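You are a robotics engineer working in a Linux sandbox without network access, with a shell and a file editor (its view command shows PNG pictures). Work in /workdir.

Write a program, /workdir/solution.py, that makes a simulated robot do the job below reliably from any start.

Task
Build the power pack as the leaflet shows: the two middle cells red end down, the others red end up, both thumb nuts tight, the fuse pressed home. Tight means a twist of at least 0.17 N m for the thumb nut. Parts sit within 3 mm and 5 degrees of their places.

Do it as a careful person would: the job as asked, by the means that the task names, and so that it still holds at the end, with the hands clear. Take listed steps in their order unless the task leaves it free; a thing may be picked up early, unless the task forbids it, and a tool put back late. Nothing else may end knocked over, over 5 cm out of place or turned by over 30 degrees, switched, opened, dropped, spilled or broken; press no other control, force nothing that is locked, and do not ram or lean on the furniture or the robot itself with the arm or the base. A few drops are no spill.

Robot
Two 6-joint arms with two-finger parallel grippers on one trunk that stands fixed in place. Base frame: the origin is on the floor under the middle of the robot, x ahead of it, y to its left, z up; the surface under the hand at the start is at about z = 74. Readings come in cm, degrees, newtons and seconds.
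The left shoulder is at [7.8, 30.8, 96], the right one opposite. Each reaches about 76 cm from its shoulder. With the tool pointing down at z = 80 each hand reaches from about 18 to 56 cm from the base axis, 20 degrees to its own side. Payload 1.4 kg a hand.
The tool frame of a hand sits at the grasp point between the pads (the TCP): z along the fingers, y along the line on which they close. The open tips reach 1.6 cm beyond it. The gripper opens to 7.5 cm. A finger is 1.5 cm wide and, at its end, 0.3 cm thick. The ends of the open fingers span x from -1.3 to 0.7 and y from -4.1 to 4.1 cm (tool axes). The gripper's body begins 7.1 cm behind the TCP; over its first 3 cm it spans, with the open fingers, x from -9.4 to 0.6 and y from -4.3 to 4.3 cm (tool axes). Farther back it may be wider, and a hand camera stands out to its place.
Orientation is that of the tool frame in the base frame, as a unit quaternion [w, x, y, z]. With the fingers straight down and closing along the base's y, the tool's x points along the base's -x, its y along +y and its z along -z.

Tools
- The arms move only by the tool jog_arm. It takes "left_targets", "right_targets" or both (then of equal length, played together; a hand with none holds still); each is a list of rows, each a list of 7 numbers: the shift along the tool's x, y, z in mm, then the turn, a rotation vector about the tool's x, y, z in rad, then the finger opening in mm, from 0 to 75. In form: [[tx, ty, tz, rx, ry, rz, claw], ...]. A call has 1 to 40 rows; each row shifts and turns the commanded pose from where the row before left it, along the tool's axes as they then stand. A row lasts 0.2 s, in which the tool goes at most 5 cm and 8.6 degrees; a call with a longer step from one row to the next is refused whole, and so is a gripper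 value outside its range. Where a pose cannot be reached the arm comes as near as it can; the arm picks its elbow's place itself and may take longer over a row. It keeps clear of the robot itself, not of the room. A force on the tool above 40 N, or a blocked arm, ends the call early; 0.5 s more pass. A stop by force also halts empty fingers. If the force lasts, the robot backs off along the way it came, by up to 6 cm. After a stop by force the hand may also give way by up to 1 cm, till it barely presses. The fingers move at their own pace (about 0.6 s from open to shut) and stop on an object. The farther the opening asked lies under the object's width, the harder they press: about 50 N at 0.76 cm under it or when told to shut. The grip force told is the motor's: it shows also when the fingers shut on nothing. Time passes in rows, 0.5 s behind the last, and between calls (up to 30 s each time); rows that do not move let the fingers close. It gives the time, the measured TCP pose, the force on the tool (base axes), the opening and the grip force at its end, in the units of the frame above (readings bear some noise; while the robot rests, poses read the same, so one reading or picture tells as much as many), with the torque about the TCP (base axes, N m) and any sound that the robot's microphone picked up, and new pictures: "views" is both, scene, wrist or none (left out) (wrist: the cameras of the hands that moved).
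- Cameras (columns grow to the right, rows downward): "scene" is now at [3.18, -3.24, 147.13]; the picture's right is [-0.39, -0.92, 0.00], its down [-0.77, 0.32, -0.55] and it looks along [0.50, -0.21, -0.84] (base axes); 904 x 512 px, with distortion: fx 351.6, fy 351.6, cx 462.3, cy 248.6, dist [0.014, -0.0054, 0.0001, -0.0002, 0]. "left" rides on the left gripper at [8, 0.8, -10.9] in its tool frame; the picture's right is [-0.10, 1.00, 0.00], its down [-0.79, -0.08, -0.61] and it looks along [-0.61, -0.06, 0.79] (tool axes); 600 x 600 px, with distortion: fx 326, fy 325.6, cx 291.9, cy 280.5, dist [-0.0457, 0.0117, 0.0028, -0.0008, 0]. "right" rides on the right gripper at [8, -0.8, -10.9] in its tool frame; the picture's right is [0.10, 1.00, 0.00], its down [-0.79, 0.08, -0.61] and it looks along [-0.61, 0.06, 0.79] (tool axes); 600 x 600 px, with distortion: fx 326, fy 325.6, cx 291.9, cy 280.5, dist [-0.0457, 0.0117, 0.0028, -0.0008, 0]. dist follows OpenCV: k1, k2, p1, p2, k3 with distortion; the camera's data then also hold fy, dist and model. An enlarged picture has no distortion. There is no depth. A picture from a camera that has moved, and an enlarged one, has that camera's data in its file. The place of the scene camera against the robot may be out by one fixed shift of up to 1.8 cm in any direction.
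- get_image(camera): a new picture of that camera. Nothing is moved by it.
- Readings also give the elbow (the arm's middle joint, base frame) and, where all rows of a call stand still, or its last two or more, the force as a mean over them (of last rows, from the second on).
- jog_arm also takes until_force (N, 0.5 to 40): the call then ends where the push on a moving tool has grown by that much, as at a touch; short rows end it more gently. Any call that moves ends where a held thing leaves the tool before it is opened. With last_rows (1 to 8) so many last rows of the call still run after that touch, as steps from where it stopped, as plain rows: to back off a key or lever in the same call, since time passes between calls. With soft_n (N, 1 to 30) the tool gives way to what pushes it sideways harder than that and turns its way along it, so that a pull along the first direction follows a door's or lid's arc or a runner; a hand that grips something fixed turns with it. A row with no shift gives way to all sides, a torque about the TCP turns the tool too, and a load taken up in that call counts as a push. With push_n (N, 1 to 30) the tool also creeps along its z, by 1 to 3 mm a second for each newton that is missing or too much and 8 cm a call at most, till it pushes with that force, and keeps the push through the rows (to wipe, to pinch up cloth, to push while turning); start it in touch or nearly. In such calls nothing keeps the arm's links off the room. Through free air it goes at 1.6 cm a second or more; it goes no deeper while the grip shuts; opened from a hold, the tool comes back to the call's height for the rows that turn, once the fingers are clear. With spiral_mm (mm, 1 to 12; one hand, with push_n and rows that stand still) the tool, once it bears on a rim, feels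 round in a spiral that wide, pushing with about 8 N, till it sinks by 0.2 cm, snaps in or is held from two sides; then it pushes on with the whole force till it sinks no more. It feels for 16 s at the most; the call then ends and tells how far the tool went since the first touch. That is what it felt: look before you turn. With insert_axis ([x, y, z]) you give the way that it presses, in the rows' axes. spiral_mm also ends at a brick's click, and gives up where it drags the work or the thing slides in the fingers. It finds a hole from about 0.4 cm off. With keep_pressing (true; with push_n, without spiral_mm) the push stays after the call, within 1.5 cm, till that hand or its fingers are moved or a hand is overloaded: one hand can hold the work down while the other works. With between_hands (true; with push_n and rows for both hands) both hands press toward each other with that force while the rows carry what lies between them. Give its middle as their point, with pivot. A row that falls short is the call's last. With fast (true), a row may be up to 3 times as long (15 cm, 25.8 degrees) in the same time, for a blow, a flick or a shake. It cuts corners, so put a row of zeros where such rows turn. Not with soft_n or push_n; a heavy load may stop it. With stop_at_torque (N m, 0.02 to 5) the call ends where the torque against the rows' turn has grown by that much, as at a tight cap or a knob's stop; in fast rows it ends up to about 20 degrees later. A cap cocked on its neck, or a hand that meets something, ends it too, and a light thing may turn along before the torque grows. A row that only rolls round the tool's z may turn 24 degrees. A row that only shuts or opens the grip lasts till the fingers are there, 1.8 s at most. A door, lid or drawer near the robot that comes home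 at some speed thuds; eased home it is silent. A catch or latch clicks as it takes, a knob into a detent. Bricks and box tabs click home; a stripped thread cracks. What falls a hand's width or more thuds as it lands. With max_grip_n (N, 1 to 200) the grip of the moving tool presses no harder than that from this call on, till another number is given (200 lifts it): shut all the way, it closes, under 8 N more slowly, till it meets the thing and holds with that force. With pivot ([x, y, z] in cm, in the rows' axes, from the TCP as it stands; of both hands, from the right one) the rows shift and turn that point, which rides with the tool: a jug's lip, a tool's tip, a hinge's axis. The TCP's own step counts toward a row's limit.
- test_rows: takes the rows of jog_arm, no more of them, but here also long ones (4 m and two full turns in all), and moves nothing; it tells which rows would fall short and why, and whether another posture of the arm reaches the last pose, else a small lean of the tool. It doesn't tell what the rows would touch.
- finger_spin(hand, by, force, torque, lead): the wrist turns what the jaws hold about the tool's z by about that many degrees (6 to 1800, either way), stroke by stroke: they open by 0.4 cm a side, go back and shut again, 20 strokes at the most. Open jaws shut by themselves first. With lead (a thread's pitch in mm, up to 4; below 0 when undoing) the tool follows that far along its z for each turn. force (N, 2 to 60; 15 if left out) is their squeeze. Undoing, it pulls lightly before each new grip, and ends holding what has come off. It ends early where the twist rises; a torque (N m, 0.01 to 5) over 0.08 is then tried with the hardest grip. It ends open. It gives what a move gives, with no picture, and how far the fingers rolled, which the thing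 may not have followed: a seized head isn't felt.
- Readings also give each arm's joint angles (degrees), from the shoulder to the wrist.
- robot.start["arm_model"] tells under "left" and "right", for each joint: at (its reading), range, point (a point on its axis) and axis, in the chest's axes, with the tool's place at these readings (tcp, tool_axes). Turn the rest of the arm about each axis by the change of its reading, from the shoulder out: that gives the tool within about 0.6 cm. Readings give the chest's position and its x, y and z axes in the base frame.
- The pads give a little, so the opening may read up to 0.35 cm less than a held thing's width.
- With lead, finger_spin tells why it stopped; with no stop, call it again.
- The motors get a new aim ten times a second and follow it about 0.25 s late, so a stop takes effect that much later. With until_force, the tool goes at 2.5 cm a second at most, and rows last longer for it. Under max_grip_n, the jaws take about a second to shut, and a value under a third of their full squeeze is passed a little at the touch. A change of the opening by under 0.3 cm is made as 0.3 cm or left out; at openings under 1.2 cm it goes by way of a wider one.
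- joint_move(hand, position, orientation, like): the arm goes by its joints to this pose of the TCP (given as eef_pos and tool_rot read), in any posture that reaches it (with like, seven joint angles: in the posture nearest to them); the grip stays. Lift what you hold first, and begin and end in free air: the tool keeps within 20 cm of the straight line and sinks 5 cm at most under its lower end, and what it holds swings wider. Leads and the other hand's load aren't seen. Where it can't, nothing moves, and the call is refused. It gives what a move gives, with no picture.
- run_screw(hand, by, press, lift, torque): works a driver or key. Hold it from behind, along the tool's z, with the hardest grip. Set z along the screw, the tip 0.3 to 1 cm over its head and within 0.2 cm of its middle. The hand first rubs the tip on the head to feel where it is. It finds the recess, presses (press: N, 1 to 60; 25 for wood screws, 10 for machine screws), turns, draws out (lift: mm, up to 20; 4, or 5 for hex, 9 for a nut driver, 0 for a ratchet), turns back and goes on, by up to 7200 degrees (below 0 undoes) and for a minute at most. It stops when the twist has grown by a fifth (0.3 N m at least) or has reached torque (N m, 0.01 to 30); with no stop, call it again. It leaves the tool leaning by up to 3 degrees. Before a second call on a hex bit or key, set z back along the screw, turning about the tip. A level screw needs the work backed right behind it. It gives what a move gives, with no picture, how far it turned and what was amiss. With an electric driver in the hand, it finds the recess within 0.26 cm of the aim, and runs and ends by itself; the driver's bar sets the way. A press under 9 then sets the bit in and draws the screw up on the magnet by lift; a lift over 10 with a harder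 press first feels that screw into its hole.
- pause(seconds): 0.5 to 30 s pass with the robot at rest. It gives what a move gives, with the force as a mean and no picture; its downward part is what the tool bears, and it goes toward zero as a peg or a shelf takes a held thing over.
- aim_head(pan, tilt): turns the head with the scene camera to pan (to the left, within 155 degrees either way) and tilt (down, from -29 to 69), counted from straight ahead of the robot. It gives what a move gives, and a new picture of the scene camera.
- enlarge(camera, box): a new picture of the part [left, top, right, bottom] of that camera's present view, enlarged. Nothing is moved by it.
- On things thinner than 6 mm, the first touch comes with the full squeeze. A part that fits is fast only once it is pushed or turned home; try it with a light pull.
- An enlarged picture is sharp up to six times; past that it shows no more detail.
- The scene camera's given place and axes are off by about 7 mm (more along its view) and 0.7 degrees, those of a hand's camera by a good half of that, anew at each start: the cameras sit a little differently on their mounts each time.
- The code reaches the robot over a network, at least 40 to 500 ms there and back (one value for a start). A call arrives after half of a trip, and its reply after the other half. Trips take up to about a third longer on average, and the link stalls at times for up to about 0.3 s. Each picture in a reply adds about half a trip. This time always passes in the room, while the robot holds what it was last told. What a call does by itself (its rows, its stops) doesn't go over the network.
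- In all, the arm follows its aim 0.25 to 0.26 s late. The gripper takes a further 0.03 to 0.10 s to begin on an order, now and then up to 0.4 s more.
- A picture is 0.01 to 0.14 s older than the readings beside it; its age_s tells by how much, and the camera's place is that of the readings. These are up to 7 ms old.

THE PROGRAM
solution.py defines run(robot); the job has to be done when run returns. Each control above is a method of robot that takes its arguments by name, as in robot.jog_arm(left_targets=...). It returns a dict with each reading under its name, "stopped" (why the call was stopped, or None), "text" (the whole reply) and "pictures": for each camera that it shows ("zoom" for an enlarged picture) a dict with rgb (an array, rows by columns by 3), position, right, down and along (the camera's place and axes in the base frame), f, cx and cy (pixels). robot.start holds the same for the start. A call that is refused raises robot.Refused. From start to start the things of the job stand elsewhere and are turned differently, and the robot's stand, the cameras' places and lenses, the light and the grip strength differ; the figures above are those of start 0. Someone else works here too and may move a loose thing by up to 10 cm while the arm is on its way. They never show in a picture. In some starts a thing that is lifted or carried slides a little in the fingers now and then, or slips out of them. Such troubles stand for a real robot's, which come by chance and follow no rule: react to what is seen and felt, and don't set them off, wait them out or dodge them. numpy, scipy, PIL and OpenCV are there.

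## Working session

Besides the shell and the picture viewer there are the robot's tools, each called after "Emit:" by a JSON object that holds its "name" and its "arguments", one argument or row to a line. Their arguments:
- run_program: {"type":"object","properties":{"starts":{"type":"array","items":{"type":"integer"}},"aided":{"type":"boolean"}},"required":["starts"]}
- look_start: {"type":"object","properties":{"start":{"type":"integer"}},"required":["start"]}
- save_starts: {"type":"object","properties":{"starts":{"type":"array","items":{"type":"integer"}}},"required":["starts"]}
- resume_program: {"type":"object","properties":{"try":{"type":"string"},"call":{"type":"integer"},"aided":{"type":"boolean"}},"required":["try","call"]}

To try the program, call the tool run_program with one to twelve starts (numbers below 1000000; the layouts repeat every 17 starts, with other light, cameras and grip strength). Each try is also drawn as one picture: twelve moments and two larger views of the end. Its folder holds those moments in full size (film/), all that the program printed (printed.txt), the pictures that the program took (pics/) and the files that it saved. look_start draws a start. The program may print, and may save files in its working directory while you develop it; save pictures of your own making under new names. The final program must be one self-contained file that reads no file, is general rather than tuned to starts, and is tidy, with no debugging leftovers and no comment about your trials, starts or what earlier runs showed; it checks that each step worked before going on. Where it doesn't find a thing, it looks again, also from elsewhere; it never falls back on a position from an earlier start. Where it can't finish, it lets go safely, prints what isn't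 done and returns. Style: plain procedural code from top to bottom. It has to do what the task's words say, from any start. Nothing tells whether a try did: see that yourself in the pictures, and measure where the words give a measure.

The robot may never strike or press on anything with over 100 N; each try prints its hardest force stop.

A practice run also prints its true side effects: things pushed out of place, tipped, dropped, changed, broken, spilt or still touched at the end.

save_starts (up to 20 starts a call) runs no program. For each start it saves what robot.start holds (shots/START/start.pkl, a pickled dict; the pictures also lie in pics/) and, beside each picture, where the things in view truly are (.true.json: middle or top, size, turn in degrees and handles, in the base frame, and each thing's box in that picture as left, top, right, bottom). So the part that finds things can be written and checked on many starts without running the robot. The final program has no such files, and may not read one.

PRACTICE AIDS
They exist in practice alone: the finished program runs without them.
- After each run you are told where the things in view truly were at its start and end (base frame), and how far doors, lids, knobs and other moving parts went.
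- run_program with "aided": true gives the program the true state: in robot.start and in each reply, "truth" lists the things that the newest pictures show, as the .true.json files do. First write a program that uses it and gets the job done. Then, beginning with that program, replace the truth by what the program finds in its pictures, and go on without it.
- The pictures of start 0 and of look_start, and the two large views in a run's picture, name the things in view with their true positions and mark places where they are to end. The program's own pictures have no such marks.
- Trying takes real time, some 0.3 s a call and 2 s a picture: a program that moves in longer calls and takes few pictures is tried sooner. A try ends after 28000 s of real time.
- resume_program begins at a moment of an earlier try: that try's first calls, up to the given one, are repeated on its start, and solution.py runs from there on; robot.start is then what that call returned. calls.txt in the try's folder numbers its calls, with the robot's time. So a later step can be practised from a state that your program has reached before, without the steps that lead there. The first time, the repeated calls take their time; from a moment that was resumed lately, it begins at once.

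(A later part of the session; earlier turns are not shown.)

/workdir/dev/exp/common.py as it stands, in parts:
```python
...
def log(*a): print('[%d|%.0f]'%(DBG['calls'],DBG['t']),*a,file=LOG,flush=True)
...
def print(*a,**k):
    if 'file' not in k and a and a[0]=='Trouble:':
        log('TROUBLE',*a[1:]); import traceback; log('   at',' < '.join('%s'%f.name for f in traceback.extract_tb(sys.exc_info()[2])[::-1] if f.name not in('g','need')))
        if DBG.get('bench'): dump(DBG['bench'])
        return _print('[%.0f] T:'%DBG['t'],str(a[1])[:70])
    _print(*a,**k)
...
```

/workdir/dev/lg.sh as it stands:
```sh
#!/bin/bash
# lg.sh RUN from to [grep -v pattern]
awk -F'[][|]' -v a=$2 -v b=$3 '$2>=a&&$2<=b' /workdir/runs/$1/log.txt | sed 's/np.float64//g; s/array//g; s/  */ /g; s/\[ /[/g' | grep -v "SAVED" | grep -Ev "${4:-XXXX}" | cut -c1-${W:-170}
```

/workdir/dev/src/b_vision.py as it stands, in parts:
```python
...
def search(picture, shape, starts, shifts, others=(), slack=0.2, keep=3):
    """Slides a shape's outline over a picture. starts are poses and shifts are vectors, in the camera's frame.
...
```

View /workdir/dev/a.png

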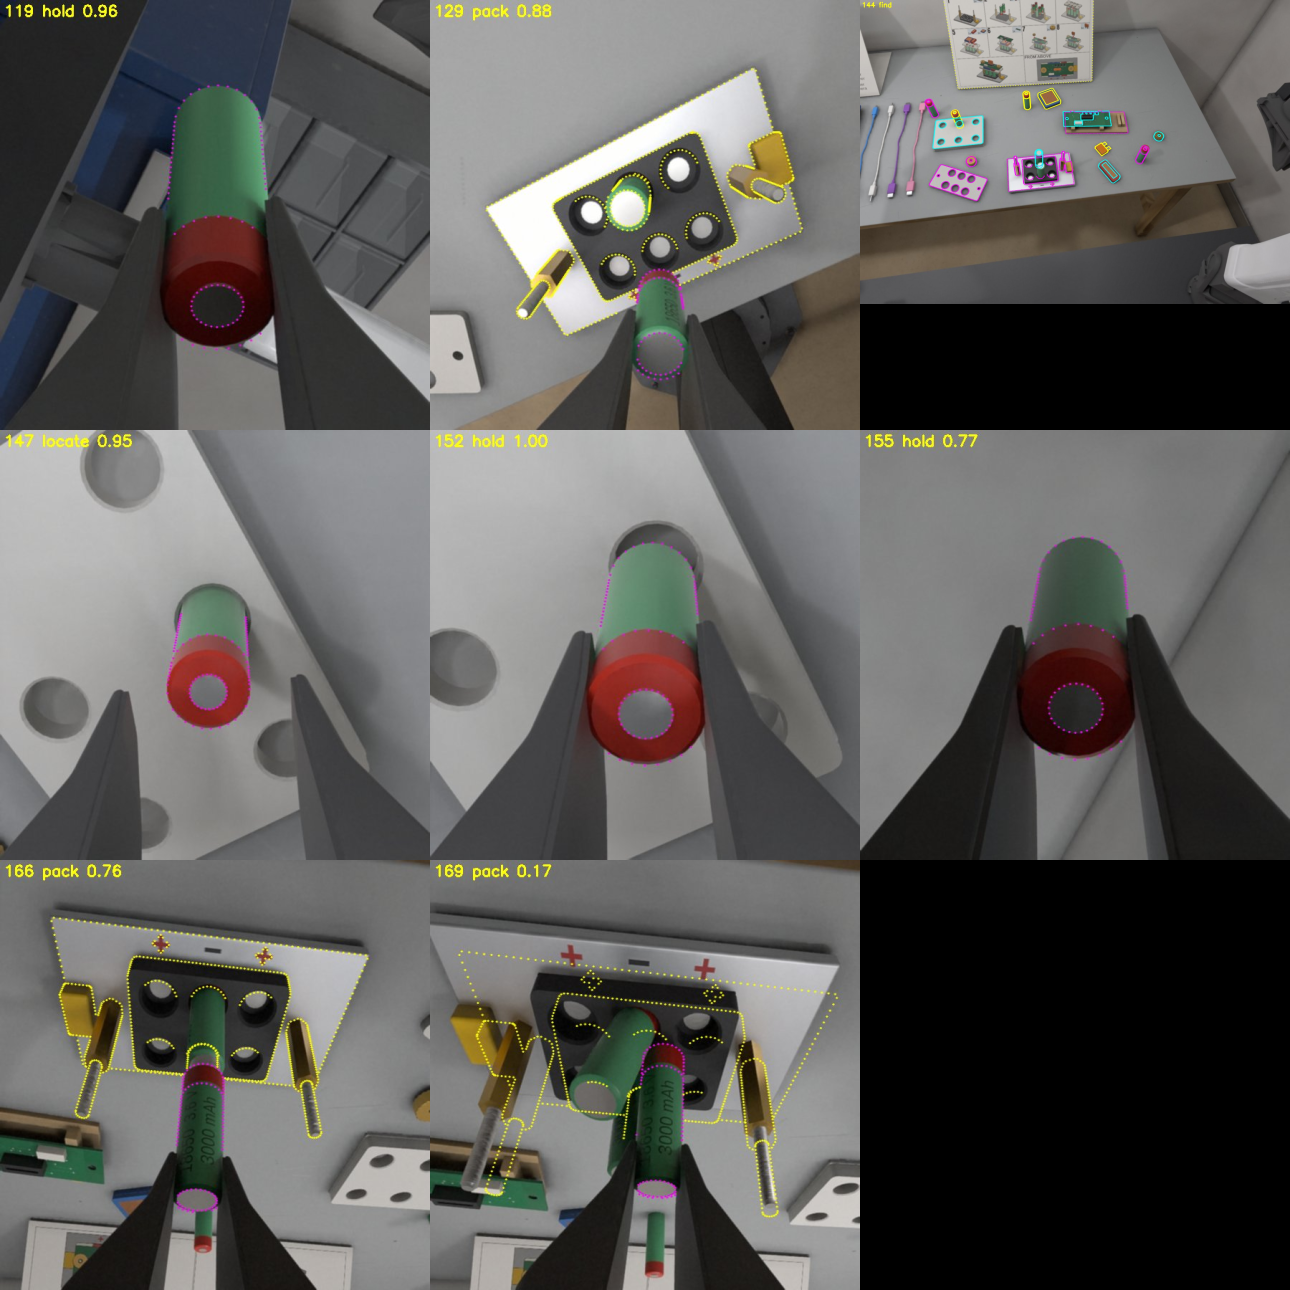

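```bash
cd /workdir/dev; W=200 ./lg.sh 044_start57 400 440 'renew'; grep -n -E "^ *(131|130|409|408)\b" ../runs/044_start57/calls.txt | cut -c1-300; echo; W=220 ./lg.sh 044_start52 528 548 renew; echo; W=220 ./lg.sh 044_start59 340 356
```

```text
[401|964] hold cell score [0.8, 0.85] change [-0. 0.01 0.03 0.32 -0.6 -0.12] vs grip [0.19 0.02 0.13 0.21 -0.28 -0.16] w 1.69
[404|972] > pick_up cell right
[406|975] locate cell True [0.91] moved [0.04 -0.08 -0.04] turn [-0.78 -0.5 -1.99] at [37.94 -45.05 80.34]
[408|980] grasp right cell lean 10 miss [-0.06 0.17 -0.01 -0.03 0.11 0.31] w 1.72 q [-24. 29. 110. 32. -4. -26.]
[409|982] STOP jog_arm stopped in row 8 (right hand): the held thing left the tool; the commanded pose is now the measured one
[410|984] TROUBLE the right hand was stopped: stopped in row 8 (right hand): the held thing left the tool; the commanded pose is now the measured one
[410|984] at move < glide < lift < pick_up < fetch < place_part < seat_part < persist
[410|984] > clear_hands
[417|997] > survey
[422|998] locate board True [0.89] moved [-0.02 0. 0.03] turn [0.17 0.05 0.04] at [51.33 -19.24 74.86]
[422|998] locate rest True [0.92] moved [-0.03 0.02 0.08] turn [0.3 0.14 0.05] at [51.01 -21.95 74.1 ]
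[422|998] locate wide cap True [0.98] moved [-0.01 -0.01 0.02] turn [-0.04 0.11 -0.05] at [61.24 -9.79 74.03]
[422|998] locate narrow cap True [0.93] moved [0.07 -0.05 -0.12] turn [-0.21 0.92 0.1 ] at [35.66 -22.09 73.87]
[422|998] locate cell True [0.94] moved [0.05 0.01 -0.05] turn [-0.01 0.08 -12.62] at [59.67 24.04 74.13]
[422|998] locate cell True [0.91] moved [-0.16 0.06 -0. ] turn [0.46 -0.07 0.02] at [58.92 -2.89 74.17]
[422|998] locate cell True [0.93] moved [0.33 -0.27 -0.02] turn [0.16 -0.08 -6.15] at [38.24 -31.22 73.64]
[422|998] locate holder True [1.0] moved [-0.32 0.01 0.12] turn [0.1 0.1 0.2] at [51.66 16.56 74.22]
[422|998] locate frame True [1.0] moved [0.01 -0. -0.01] turn [-0.07 -0.05 0.01] at [37.48 16.13 73.99]
[422|998] locate fuse True [0.8, 0.39] moved [0.07 -0.04 -0.13] turn [-0.05 -0.19 0.37] at [43.25 -23.66 74.31]
[422|998] locate nut True [0.97] moved [0.32 -0.11 0.02] turn [0.07 -0.03 -0.91] at [44.2 -38.23 74.04]
[422|998] locate nut True [0.91] moved [0.3 0.01 -0.05] turn [0.15 -0.01 3.87] at [43.05 13.08 73.84]
[422|998] locate cell True [0.91] moved [0.03 -0.05 -0.02] turn [-0.52 -0.07 -4.85] at [59.11 -3.04 74.2 ]
[422|998] found [('cell', [59.0, -2.9, 77.4])] missing []
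[422|998] > pick_up cell right
[424|1007] locate cell True [0.92] moved [0.03 -0.21 -0.04] turn [-0.68 1.1 -0.96] at [37.94 -31.16 73.62]
[427|1015] grasp right cell lean 20 miss [-0.06 -0.07 -0.05 0.07 -0.03 0.06] w 1.72 q [-2. 17. 130. 14. 0. -1.]
[429|1017] hold cell score [0.56, 0.9] change [-0.01 0.03 -0.13 0.63 -0.07 -0.23] vs grip [-0.06 0.03 -0.18 0.63 -0.1 -0.23] w 1.7
[429|1017] > hand_over right None
[432|1025] hold cell score [0.71, 0.73] change [-0. -0. 0. 0. -0. -0.] vs grip [-0.06 0.03 -0.18 0.63 -0.1 -0.23] w 1.7
[437|1040] grasp left cell lean -10 miss [-0.22 -0.09 0.04 -0.1 -0.16 0.03] w 1.7 q [-17. 17. 153. -71. 60. -24.]
130:130 393.5 s jog_arm
131:131 396.1 s jog_arm
408:408 979.7 s jog_arm
409:409 982.5 s jog_arm

[529|1238] hold fuse score [0.5, 1.0] change [-0.06 0.04 -0.01 0.24 -0.08 0.19] vs grip [-0.11 0.04 -0.02 0.24 -0.15 0.19] w 2.79
[529|1238] > hand_over left None
[531|1246] hold fuse score [1.0] change [-0. -0. 0. 0. -0. 0.] vs grip [-0.11 0.04 -0.02 0.24 -0.15 0.19] w 2.79
[540|1263] grasp right fuse lean 10 miss [0.62 0.87 3.57 -1.15 0.01 0.03] w 2.3 q [36. -1. 138. 3. -5. 72.]
[540|1263] TROUBLE the fingers did not shut on the fuse
[540|1263] at grasp < grasp < hand_over < fetch < place_part < seat_part < persist
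[540|1263] > clear_hands
[548|1282] > survey

[341|699] hold nut score [0.95, 0.95] change [-0. 0. -0. 0. -0. 0.] vs grip [-0.21 0. -0.13 0.16 -0.2 -0.09] w 2.24
[341|699] pack score [0.75] change [0.05 0.08 -0.02 0.04 0.19 -0.03]
[341|699] trim [-0.18 -0.05] -0.16
[343|703] hold nut score [0.93, 0.93] change [-0. -0. -0. 0. -0. 0.] vs grip [-0.21 0. -0.13 0.16 -0.2 -0.09] w 2.24
[343|703] pack score [0.74] change [0.01 0.01 0.03 -0.03 0.03 -0.01]
[343|703] trim [0. -0.05] -0.17
[344|705] ENTER thumb nut 1 [0 0] True [0.01 -0.12 -0.01 -0.55 -0.57 -0.11] [-1.6, -0.9, 0.3]
[345|707] SINK True [0.03 -0.12 -0.03 0.1 0.09 -0.07] [-0.1, 0.4, 1.0]
[348|711] pack score [0.76] change [0.02 0.03 0.02 0.19 -0.14 0.24]
[348|711] SEAT nut [-0.03 -0.03 -0.05] tilt 0.5 [0.76, 0.72]
[348|711] == g thumb nut 1
[348|711] > tighten thumb nut 1
[350|718] pack score [0.73] change [-0.1 -0.13 -0.01 -0.72 -0.07 -0.02]
[350|718] nut left 0.611 [35.75 -1.55] -90.9 []
[351|719] TEXT right hand out of reach, approached as far as the arm can: row 2 (row 2: joint 6 at its end (1 is at the shoulder); short by 0.3 cm and 5.0 degrees)
[352|720] TROUBLE the hand on the nut was stopped: it fell short
[352|720] at swing < swing < tighten < persist
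[352|720] > clear_hands
[355|725] > renew_aim right
```

```bash
cd /workdir/dev; cat src/c_models.py src/h_plan.py
```

```text
# ----------------------------------------------------------------------------- the parts
# Each part's frame sits in the middle of its underside, with z up and x along the pack.

COLUMN, ROW, POST = 2.7, 1.7, 5.61
SOCKETS = [(i * COLUMN, j * ROW) for i in (0, -1, 1) for j in (1, -1)]
POSTS = [(-POST, 0), (POST, 0)]


def decal(outline, z, colour, step=0.2):
    return prism(outline, z, z + 0.01, colour, step=step)


def white_plate(outline, height, holes):
    """Only the top of a white plate stands out from the table; its sides are in shade."""
    return [prism(outline, 0, height - 0.02, "none", holes), prism(outline, height - 0.02, height, "white", holes)]


BASE = [prism(outline_box(8.13, 4.42), 0, 1.1, "none"), decal(outline_box(8.115, 4.405), 1.11, "white", 0.3),
        prism(outline_box(4.29, 3.08, 0.37), 1.12, 2.6, "black", [(x, y, 1.0) for x, y in SOCKETS]),
        prism(outline_box(0.77, 1.27, 0.15, (7.41, 0)), 1.12, 2.31, "brass", bevel=0.12)]
BASE += [decal(outline_disc(0.62, at), 1.2, "white") for at in SOCKETS]
BASE += [prism(outline_disc(0.647, at, 6, np.pi / 6), 1.12, 6.25, "brass") for at in POSTS]
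BASE += [prism(outline_disc(0.3, at, 16), 6.25, 9.87, "grey", bevel=0.08) for at in POSTS]
BASE += [decal(outline_box(*arm, at=(x, -3.8)), 1.12, "red") for x in (-COLUMN, COLUMN)
         for arm in ((0.415, 0.108), (0.108, 0.415))]
CELL = [prism(outline_disc(0.92), 0, 5.25, "green", bevel=0.05),
        prism(outline_disc(0.92), 5.25, 6.5, "red", bevel=0.05),
        decal(outline_disc(0.415), 6.5, "grey"), decal(outline_disc(0.73), -0.01, "grey")]
FRAME = white_plate(outline_box(6.61, 2.985, 0.42), 0.8, [(*at, 0.965) for at in SOCKETS] + [(*at, 0.345) for at in POSTS])
WIDE = [prism(outline_box(2.6, 2.95, 0.5), 0, 1.2, "blue", bevel=0.03), decal(outline_box(2.01, 2.26), 1.2, "orange")]
NARROW = [prism(outline_box(1.25, 2.95, 0.5), 0, 1.2, "red", bevel=0.03), decal(outline_box(0.66, 2.26), 1.2, "orange")]
BOARD = [prism(outline_box(6.59, 2.485), 1.3, 1.6, "green", [(x, y, 0.378) for x, y in POSTS]),
         prism(outline_box(1.69, 0.585), 1.6, 2.87, "black"),
         prism(outline_box(1.085, 0.435, at=(-2.51, -1.85)), 1.6, 2.39, "white")]
BOARD += [prism(outline_box(0.4, 0.45, at=(x, 1.66)), 1.6, 1.82, "black") for x in (-0.6, 0.6, 1.8, 3.0)]
BOARD += [prism(outline_disc(0.6, at, 8), 0, 1.3, "none", [(*at, 0.378)]) for at in POSTS]
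NUT = [prism(outline_disc(1.205), 0.43, 1.39, "brass", [(0, 0, 0.34)], step=0.15),
       prism(outline_disc(0.6, n=8), 0, 0.43, "none")]
FUSE = [prism(outline_box(1.44, 0.45, 0.1), 1.19, 3.3, "orange", bevel=0.08, step=0.15)]
FUSE += [prism(outline_box(0.41, 0.03, at=(x, 0)), 0, 1.19, "grey", step=0.15) for x in (-0.83, 0.83)]
HOLDER = white_plate(outline_box(6.6, 4.6, 0.5), 1.6, [(x, y, 1.0) for x in (-4.6, 0, 4.6) for y in (-2.7, 2.7)])
REST = [prism(outline_box(8.75, 3.5), 0, 0.5, "wood", step=0.4),
        prism(outline_box(0.48, 3.2, at=(-6.6, 0)), 0.5, 1.6, "wood", step=0.4),
        prism(outline_box(0.48, 3.2, at=(1.4, 0)), 0.5, 1.6, "wood", step=0.4),
        prism(outline_box(0.9, 1.8, at=(6.85, 0)), 0.5, 2.1, "wood", step=0.4)]
LEAFLET = placed([prism(outline_box(15.1, 21.1, at=(15.1, 0)), -0.1, 0, "white", step=0.8)], pose(ry(-60)))
LEAFLET += [hull([(x, y, z) for x, z in ((0.4, 0), (15.5, 26), (24, 26), (24, 0)) for y in (-21, 21)], step=1.5)]


# ----------------------------------------------------------------------------- the hand

TIP = 1.5
FINGER = [(TIP, -0.45, 0.65, 0.27), (-1.2, -2.7, 0.68, 0.72), (-4.2, -5.3, 0.7, 2.1), (-7.1, -8.8, 0.7, 2.1)]


def block(xs, ys, zs):
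    return hull([(x, y, z) for x in xs for y in ys for z in zs])


def fingers(opening, pad=0.0):
    """The fingers in the tool's frame, grown by pad."""
    return [hull([(x, side * (opening / 2 + y), z + pad * (z > 0)) for z, x0, x1, thick in levels
                  for x in (x0 - pad, x1 + pad) for y in (-pad, thick + pad)])
            for side in (-1, 1) for levels in zip(FINGER, FINGER[1:])]


def fingertips():
    """The faces that make the outline of the wide open fingers, as the hand's camera sees it."""
    solids = []
    for side in (-1, 1):
        inner = ((0.65, 1.4), (-0.41, 1.4), (-1.61, 0.1), (-4.23, -3.9), (0.65, -3.9))
        solids.append(hull([(x, side * y, z) for x, z in inner for y in (3.765, 3.785)], "black", 0.08))
        for edge in (((1.4, 0.25), (-0.94, 0.67), (-3.9, 0.67)), ((0.06, 0.1), (-3.9, 1.88))):
            solids.append(hull([(x, side * (3.765 + y), z) for z, thick in edge for y in (0.01, thick)
                                for x in (0.62, 0.64)], "black", 0.08))
    return [dict(s, edges=s["edges"][s["edges"][:, 2] > -2.9]) for s in solids]


PALM = [block((-9.8, 1.2), (-5.2, 5.2), (-6.2, -10.2))]
WRIST = [block((6.3, 10), (-2.7, 2.7), (-9.2, -13.4)), block((-1, 8), (-1.5, 1.5), (-10, -14)),
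         block((-8.4, -0.4), (-4, 4), (-10, -17)), block((-9.9, 1.1), (-5.5, 5.5), (-14, -28))]
ROBOT_PLATE = [block((-10, 17), (-48, 48), (81.5, 86.5))]


# ----------------------------------------------------------------------------- grips

def grips(R, floor, width, leans, flips=(0,), final=False):
    """Ways to hold a part. R has z toward the hand and y along the closing; the fingertips end at the point floor.

    Each grip gives the tool's pose in the part's frame."""
    ways = []
    for flip, lean in itertools.product(flips, leans):
        hand = pointing(flip, lean)
        lowest = min((hand @ (x, 0, TIP))[2] for x in FINGER[0][1:3])
        tool_pose = pose(R, floor) @ pose(hand, (-(hand @ (0, 0, TIP - 0.3))[0], 0, -lowest))
        ways.append(dict(tool=tool_pose, up=R[:, 2], width=width, lean=lean, final=final and -15 < lean < 35,
                         cost=(abs(lean - 4) / 25) ** 2, doubt=0.0))
    return ways


LEANS = (0, 10, 20, 30, 40, -10, -20, -30)
UPRIGHT, ACROSS = np.eye(3), rz(90)
GRIPS = {
    "base": [dict(g, up=-g["tool"][:3, 2]) for x, y in POSTS
             for g in grips(UPRIGHT, (x, y, 3.3), 1.12, (10, 20, 30, 40), range(30, 390, 60))],
    "cell": grips(UPRIGHT, (0, 0, 4.7), 1.84, LEANS, final=True) + grips(rx(180), (0, 0, 1.8), 1.84, LEANS, final=True)
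            + [g for z in (1.4, 5.1) for g in grips(ry(90), (-0.8, 0, z), 1.84, (0, 20, 40, -20), (0, 180))],
    "frame": grips(UPRIGHT, (0, 0, 0), 5.94, LEANS, final=True),
    "wide cap": grips(UPRIGHT, (0, 0, 0.15), 5.9, LEANS, final=True) + grips(ACROSS, (0, 0, 0.15), 5.2, LEANS),
    "narrow cap": grips(UPRIGHT, (0, 0, 0.15), 5.9, LEANS, final=True) + grips(ACROSS, (0, 0, 0.15), 2.5, LEANS),
    "board": grips(UPRIGHT, (0, 0, 1.85), 1.17, LEANS, (0, 180), True)
             + grips(ACROSS, (0, 0, 1.8), 3.38, LEANS, (0, 180), True),
    "nut": grips(UPRIGHT, (0, 0, 0.25), 2.38, LEANS, final=True),
    "fuse": grips(rx(-90) @ ACROSS, (0, -0.45, 2.0), 2.88, LEANS, (0, 180))
            + grips(UPRIGHT, (0, 0, 2.0), 0.9, (0, 10, 20), final=True),
}
for ways in GRIPS.values():
    for number, way in enumerate(ways):
        way["name"] = number
PLAY = 1.4


def likenesses(kind, T, step=15):
    """The poses at which a part is the same as at T."""
    return [T @ pose(rz(turn)) for turn in range(0, 360, KINDS[kind]["period"] or step)]


# ----------------------------------------------------------------------------- planning

ROBOT_BODY = moved(body_of(ROBOT_PLATE), np.eye(4))


@functools.lru_cache(None)
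def kind_body(kind):
    return body_of([s for s in KINDS[kind]["shape"] if np.ptp(s["corners"][:, 2]) > 0.05])


def other_arm(bench, arm):
    return bench["arms"][arm is bench["arms"][0]]


def without(things, skip):
    return [thing for thing in things if not any(thing is other for other in skip)]


def standing(bench, but=()):
    """The known things that are in no hand, but these."""
    return without(bench["things"], list(but) + [arm["held"] for arm in bench["arms"]])


def obstacles(bench, but=()):
    return [moved(kind_body(thing["kind"]), thing["pose"]) for thing in standing(bench, but)] + [ROBOT_BODY]


def hand_at(T, opening):
    return moved(hand_body(round(min(opening, 7.5), 1)), T)


def arm_bodies(arm, T):
    """The hand at pose T and what it holds."""
    bodies = [hand_at(T, max(arm["width"], arm["claw"]))]
    return bodies + ([moved(kind_body(arm["held"]["kind"]), T @ arm["hold"])] if arm["held"] else [])


def strain(margin):
    """The cost of coming within so many degrees of a joint's limit."""
    return 4 / (min(margin, 25) + 2)


def stance(hand, kind, T, grip, around, play=PLAY, rise=3.5, near=None):
    """The best pose for a hand on a part at T with a grip, its fingers open by play; or None.

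    Gives its cost, the part's pose that fits the grip, and the tool's pose. Near a pose already chosen, less room will do."""
    options, least_margin, least_space = [], *((3, 0.15) if near is None else (0, 0.02))
    for A in likenesses(kind, T):
        up = A[:3, :3] @ grip["up"]
        if up[2] > 0.75 and room(hand, A @ grip["tool"]) > least_margin:
            margin = min(room(hand, pose(p=height * up) @ A @ grip["tool"]) for height in (0, rise))
            change = 0 if near is None else np.linalg.norm(difference(near, A @ grip["tool"])[3:])
            options += [(grip["cost"] + grip["doubt"] + strain(margin) + change, A, up)] if margin > least_margin and change < 0.7 else []
    best, floor = None, min(TABLE, move_points(T, kind_body(kind)["points"])[:, 2].min()) - 0.15
    for cost, A, up in sorted(options, key=lambda option: option[0]):
        if best and cost >= best["cost"]:
            break
        body = hand_at(A @ grip["tool"], grip["width"] + play)
        space = gap(body, around, 1.2) if body["low"][2] > floor else 0
        if space > least_space and gap(moved(body, pose(p=rise * up)), around, 1.0) > least_space:
            cost += 0.25 / space
            if not best or cost < best["cost"]:
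                best = dict(cost=cost, hand=hand, grip=grip, part=A, tool=A @ grip["tool"], up=up)
    return best


@functools.lru_cache(None)
def meetings(kind, giver, give, take):
    """The easiest poses at which a part can pass from one hand's grip to the other's. The grips are told by name."""
    give, take, taker = GRIPS[kind][give], GRIPS[kind][take], OTHER[giver]
    holding, options = hand_at(give["tool"], give["width"] + 0.8), []
    turns = [turn for turn in likenesses(kind, np.eye(4), 30)
             if all(gap(hand_at(pose(p=back * turn[:3, :3] @ take["up"]) @ turn @ take["tool"], take["width"] + PLAY),
                        [holding], 1) > 0.45 for back in (0, 1.5, 3))]
    for x, swing, dip, roll in itertools.product((29, 35), (-30, -10, 10, 30), (-10, 5, 20, 40), range(0, 360, 30)):
        A = pose(rz(swing + 90 * SIDE[taker]) @ ry(90 + dip) @ rz(roll), (x, 0, TABLE + 16))
        margin = room(giver, A)
        for turn in turns if margin > 8 else ():
            T = A @ inv(give["tool"])
            options.append((min(margin, room(taker, T @ turn @ take["tool"])), T, turn))
    return sorted((option for option in options if option[0] > 8), key=lambda option: -option[0])[:12]


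def meeting(kind, giver, give, take, around):
    """Where two hands can pass a part from the grip give to the grip take, or None."""
    for _, T, turn in meetings(kind, giver, give["name"], take["name"]):
        for lift in (-3, 0, 3, 6, 9):
            P = pose(p=lift * UP) @ T
            back = pose(p=3 * (P @ turn)[:3, :3] @ take["up"])
            poses = [(giver, P @ give["tool"])] + [(OTHER[giver], A @ P @ turn @ take["tool"]) for A in (np.eye(4), back)]
            margin = min(room(hand, A) for hand, A in poses)
            if margin > 7 and all(body["low"][2] > TABLE + 3 and gap(body, around) > 2.5
                                  for body in (hand_at(A, 5) for _, A in poses)):
                return dict(part=P, turn=turn, take=take, cost=3 * strain(margin))
    return None


def onward(job, hand, grip):
    """How a part gets to its seat from a grip of a hand: by this hand, or passed to the other. None if neither."""
    key = (hand, grip["name"])
    if key not in job["ways"]:
        way = next((s for s in job["seatings"] if s["hand"] == hand and s["grip"] is grip), None)
        takers = [s for s in job["seatings"] if s["hand"] != hand and s["grip"]["up"] @ grip["up"] < 0.5]
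        for seating in takers if not way and job["kind"] in ("cell", "fuse") else ():
            if not way or 3.3 + seating["cost"] < way["cost"]:
                place = meeting(job["kind"], hand, grip, seating["grip"], job["around"])
                if place and (not way or 3 + seating["cost"] + place["cost"] < way["cost"]):
                    way = dict(cost=3 + seating["cost"] + place["cost"], meeting=place)
        job["ways"][key] = way
    return job["ways"][key]


def make_job(bench, kind, goal, rise):
    """What is to be planned for a part that belongs at goal: all ways to hold it there, the best first."""
    around = obstacles(bench)
    seatings = [stance(hand, kind, goal, grip, around, 0.6, rise) for hand in SIDE for grip in GRIPS[kind] if grip["final"]]
    return dict(kind=kind, around=around, ways={}, seatings=sorted(filter(None, seatings), key=lambda s: s["cost"]))


def best_pick(kind, T, around, job=None, hands=SIDE):
    """The best way to pick up a part at T, with what follows for the job counted in; or None."""
    picks = filter(None, (stance(hand, kind, T, grip, around) for hand in hands for grip in GRIPS[kind]))
    best = None
    for pick in sorted(picks, key=lambda p: p["cost"]):
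        if best and pick["cost"] >= best["total"]:
            break
        way = job and onward(job, pick["hand"], pick["grip"])
        pick.update(total=pick["cost"] + (way["cost"] if way else 8 if job else 0), leads_on=bool(way))
        best = min(best or pick, pick, key=lambda p: p["total"])
    return best


def distance_from(mask):
    return cv2.distanceTransform(1 - mask, cv2.DIST_L2, 5) / MAP_SCALE


def free_ground(bench, part):
    """A map of how far each place on the table is from anything but this part, in cm."""
    taken = 1 - bench["bare"]
    for thing in standing(bench, [part]):
        footprint(corners_of(shape_of(thing), thing["pose"]), taken)
    taken[:, :int((20 - MAP_CORNER[0]) * MAP_SCALE)] = 1
    return distance_from(taken)


def on_map(chart, points):
    index = ((np.asarray(points)[..., :2] - MAP_CORNER) * MAP_SCALE).round().astype(int).clip(0, np.subtract(MAP_SIZE, 1))
    return chart[index[..., 1], index[..., 0]]


# The room that a part is given on the table, from other things and from the ground that is reserved for the base.
ROOMY, SCANT, ANYWHERE = (1.8, 3.8), (1.2, 0.7), (0.7, -np.inf)


def resting_place(bench, part, hand, grip, job, margins):
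    """Where a hand can put a part down: near by, with room around it, and so that the job can go on from there."""
    kind, around = part["kind"], obstacles(bench, [part])
    free = np.minimum(free_ground(bench, part) - margins[0], distance_from(bench["reserved"]) - margins[1])
    attitudes = [way["pose"][:3, :3] @ rz(turn) for way in KINDS[kind]["ways"] for turn in (0, 180)] + [UPRIGHT, rx(180)]
    flat = max(attitudes, key=lambda R: (R @ grip["up"])[2].round(2))
    points = kind_body(kind)["points"] @ flat.T
    offset = np.r_[-(points.min(0) + points.max(0))[:2] / 2, TABLE - points[:, 2].min()]
    places = np.array(list(itertools.product(np.arange(24, 62), np.arange(-50, 42), [0])))
    places = places[on_map(free, places) > np.ptp(points, axis=0)[:2].min() / 2]
    reaches = {side: np.hypot(places[:, 0] - 6, places[:, 1] - 30 * SIDE[side]) for side in SIDE}
    costs = (np.hypot(*(places - part["pose"][:3, 3])[:, :2].T) / 40 + np.maximum(reaches[hand] - 44, 0) / 4
             + np.maximum(reaches[OTHER[hand]] - 44, 0) / (8 if job and not onward(job, hand, grip) else 60)
             + 4 / np.clip(on_map(free, places) + 1.8, 0.1, 8))
    best, tried = None, []
    for k in np.argsort(costs):
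        if len(tried) == 10 or (best and best["leads_on"] and len(tried) > 1):
            break
        if any(np.linalg.norm(places[k] - p) < 5 for p in tried):
            continue
        yaws = [yaw for yaw in range(0, 360 if KINDS[kind]["period"] or flat[2, 2] ** 2 < 0.5 else 1, 15)
                if on_map(free, (points[::5] + offset) @ rz(yaw).T + places[k]).min() > 0]
        tried += [places[k]] * bool(yaws)
        puts = [stance(hand, kind, pose(rz(yaw), places[k]) @ pose(flat, offset), grip, around) for yaw in yaws]
        for put in sorted(filter(None, puts), key=lambda s: s["cost"])[::1 if job else 99]:
            again = best_pick(kind, put["part"], around, job)
            if again:
                put.update(total=costs[k] + put["cost"] + again["total"], leads_on=again["leads_on"] or not job)
                best = min(best or put, put, key=lambda s: s["total"])
    return best


def best_rest(bench, part, hand, grip, job, choices=(ROOMY, SCANT, ANYWHERE)):
    """A resting place with as much room as can be had, but above all one from which the job can go on; or None."""
    best = None
    for rank, margins in enumerate(choices):
        put = None if best and (best["leads_on"] or margins is ANYWHERE) else resting_place(bench, part, hand, grip, job, margins)
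        if put and (not best or put["leads_on"]):
            best = dict(put, total=put["total"] + 2 * rank)
    return best


def tips_on(R, point):
    """The tool's pose with the shut fingertips on a point."""
    return pose(R, point) @ pose(p=(-0.1, 0, -TIP))


def plan_drag(bench, part, limit):
    """A shift over the table after which a part can be picked up at a cost under limit, and a hand's pose on top of it."""
    kind, T, around, free = part["kind"], part["pose"], obstacles(bench, [part]), free_ground(bench, part)
    body, options = moved(kind_body(kind), T), []
    for shift in (length * rz(turn)[:, 0] for length in (3, 5, 8) for turn in range(0, 360, 30)):
        if on_map(free, body["points"] + shift).min() > 1 and all(
                gap(moved(body, pose(p=share * shift)), around, 1) > min(gap(body, around, 1), 0.6) - 0.1 for share in (0.15, 0.4, 0.7)):
            pick = best_pick(kind, pose(p=shift) @ T, around)
            options += [(pick["total"] + np.linalg.norm(shift) / 10, shift)] if pick and pick["total"] < limit else []
    plumb = np.linspace(np.r_[middle_of(part)[:2], body["high"][2]], middle_of(part), 12)
    top = next((point for point in plumb if outside(body, point[None]) < 0.05), plumb[-1])
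    for _, shift in sorted(options, key=lambda option: option[0])[:4]:
        touches = []
        for hand, yaw, lean, sway in itertools.product(SIDE, range(0, 360, 30), (15, 35, -5), (0, -15, 15)):
            A = tips_on(rz(yaw) @ rx(sway) @ pointing(0, lean), top)
            poses = [pose(p=place + height * UP) @ A for place in (0, shift) for height in (0, 2.5)]
            margin = min(room(hand, P) for P in poses)
            space = min(gap(hand_at(P, 0), around, 2) for P in poses) if margin > 4 else 0
            touches += [(strain(margin) + 1 / space + (abs(lean - 15) + abs(sway)) / 50, hand, A)] if space > 0.3 else []
        if touches:
            return (*min(touches, key=lambda touch: touch[0])[1:], shift)
    return None


def raised(hand, q, height):
    """Joint angles near q with the tool at no less than this height, drawn in as far as the reach asks."""
    T = forward(hand, q)
    inward = unit(np.array([6 - T[0, 3], 30 * SIDE[hand] - T[1, 3], 0]))
    for pull in range(0, 16, 2):
        A = pose(p=max(height - T[2, 3], 0) * UP + pull * inward) @ T
        if room(hand, A) > 1:
            return inverse(hand, A)
    return q + (0, -max(height - T[2, 3], 0), 0, 0, 0, 0)


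def backed(hand, q, distance):
    """Joint angles with the tool drawn back along its fingers, by this distance or as far as it reaches."""
    poses = [forward(hand, q) @ pose(p=-back * UP) for back in np.linspace(distance, 0, 4)]
    return next((inverse(hand, T) for T in poses if room(hand, T) > 1), q)


def detours(hand, start, goal):
    """The corners, in joint angles, of ways from start to goal: over the top, by the parking place, and round about."""
    for back, home in ((0, ()), (0, (park_pose(hand),)), (8, ())):
        a, b = (backed(hand, q, back) for q in (start, goal))
        for height in (0, 16, 24) if home else (0, 8, 12, 16, 20, 25, 30):
            yield start, a, raised(hand, a, TABLE + height), *home, raised(hand, b, TABLE + height), b, goal
    for swerve in np.random.default_rng(0).normal(0, 22, (150, 6)):
        by = np.clip((a + b) / 2 + swerve, LOW + 9, HIGH - 9)
        if forward(hand, by)[2, 3] > TABLE + 16 and forward(hand, by)[0, 3] > 18:
            yield start, a, by, b, goal


def route(bench, arm, goal):
    """Joint angles along a way to the joint angles goal that keeps the hand and its load off everything."""
    hand, other = arm["hand"], other_arm(bench, arm)
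    around = obstacles(bench) + arm_bodies(other, tool(other))

    def clearance(T):
        return min(min(gap(body, around), body["low"][2] - TABLE) for body in arm_bodies(arm, T))

    ends = [(T[:3, 3], clearance(T)) for T in (tool(arm), forward(hand, goal))]
    best = (-np.inf, None)
    for tried, corners in enumerate(map(np.array, detours(hand, arm["q"], goal))):
        for _ in range(2):
            cut = np.stack([0.8 * corners[:-1] + 0.2 * corners[1:], 0.2 * corners[:-1] + 0.8 * corners[1:]], 1)
            corners = np.r_[corners[:1], cut.reshape(-1, 6), corners[-1:]]
        path = [q for a, b in zip(corners, corners[1:]) if abs(a - b).max() > 1e-6 for q in between(a, b)] or [goal]
        spare = 0.0
        for q in path:
            T = forward(hand, q)
            needed = min(2.4, *(room_there - 0.2 + 0.25 * np.linalg.norm(T[:3, 3] - place) for place, room_there in ends))
            spare = min(spare, clearance(T) - needed)
            if spare < best[0]:
                break
        best = max(best, (spare, path), key=lambda option: option[0])
        if best[0] >= (0 if tried < 16 else -0.7):
            break
    need(best[0] > -1.6, "there is no free way for the %s hand" % hand)
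    return best[1]
```

```bash
cd /workdir/dev; cat > slides.py <<'E'
import glob,re,sys,numpy as np
for f in sorted(glob.glob('/workdir/runs/0[3-9]*/log.txt'))+sorted(glob.glob('/workdir/runs/02[5-9]*/log.txt')):
    first=True; n=0; out=[]; tg=0
    for l in open(f):
        m=re.match(r'\[(\d+)\|(\d+)\]',l)
        if not m: continue
        if ' grasp ' in l: first=True; n+=1; tg=int(m[2])
        if 'left the tool' in l and 'STOP' in l: out.append('SLIP@%s+%ds'%(m[1],int(m[2])-tg))
        h=re.search(r'hold (.*) score \[(.*?)\] change \[(.*?)\]',l)
        if h:
            c=np.array(h[3].split(),float); s=max(map(float,h[2].split(',')))
            if (np.linalg.norm(c[:3])>(.45 if first else .2) or abs(c[3:]).max()>(5 if first else 3.5)) and s>.65: out.append('%s%s@%s+%ds %s'%('F:'*first,h[1],m[1],int(m[2])-tg,c[[0,2,4]].round(1)))
            first=False
    if n>5: print(f.split('/')[3],n,'; '.join(out)[:400])
E
python3 slides.py
```

```text
034_start1 21 wide cap@37+8s [ 0.   0.5 -1.1]
034_start14 19 cell@140+14s [ 0.2 -0.2 -0.8]
034_start2 16 
034_start6 21 narrow cap@297+9s [ 0.1  0.3 -0.4]
038_start6 7 
040_start34 20 cell@119+13s [ 0.1 -0.2 -0.4]
040_start37 18 SLIP@69+3s
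040_start38 38 F:cell@240+2s [ 0.4  1.3 -2.5]; cell@245+11s [ 0.2 -0.2 -1.3]
043_start43 17 
043_start48 17 fuse@620+7s [-0.1  0.3 -4.2]
043_start49 22 cell@297+6s [-0.1  0.2  1.4]
043_start56 20 
044_start52 23 
044_start53 18 
044_start57 16 SLIP@131+25s; SLIP@409+2s; cell@540+42s [  0.5  -0.2 -27.8]
044_start58 21 board@301+6s [ 0.2  0.5 -1.4]
044_start59 19 F:cell@147+2s [ 0.1  0.7 -1.2]; cell@150+8s [-0.1  0.2  0.2]
044_start61 23 F:fuse@591+14s [ 0.2 -0.4 -0.5]
```

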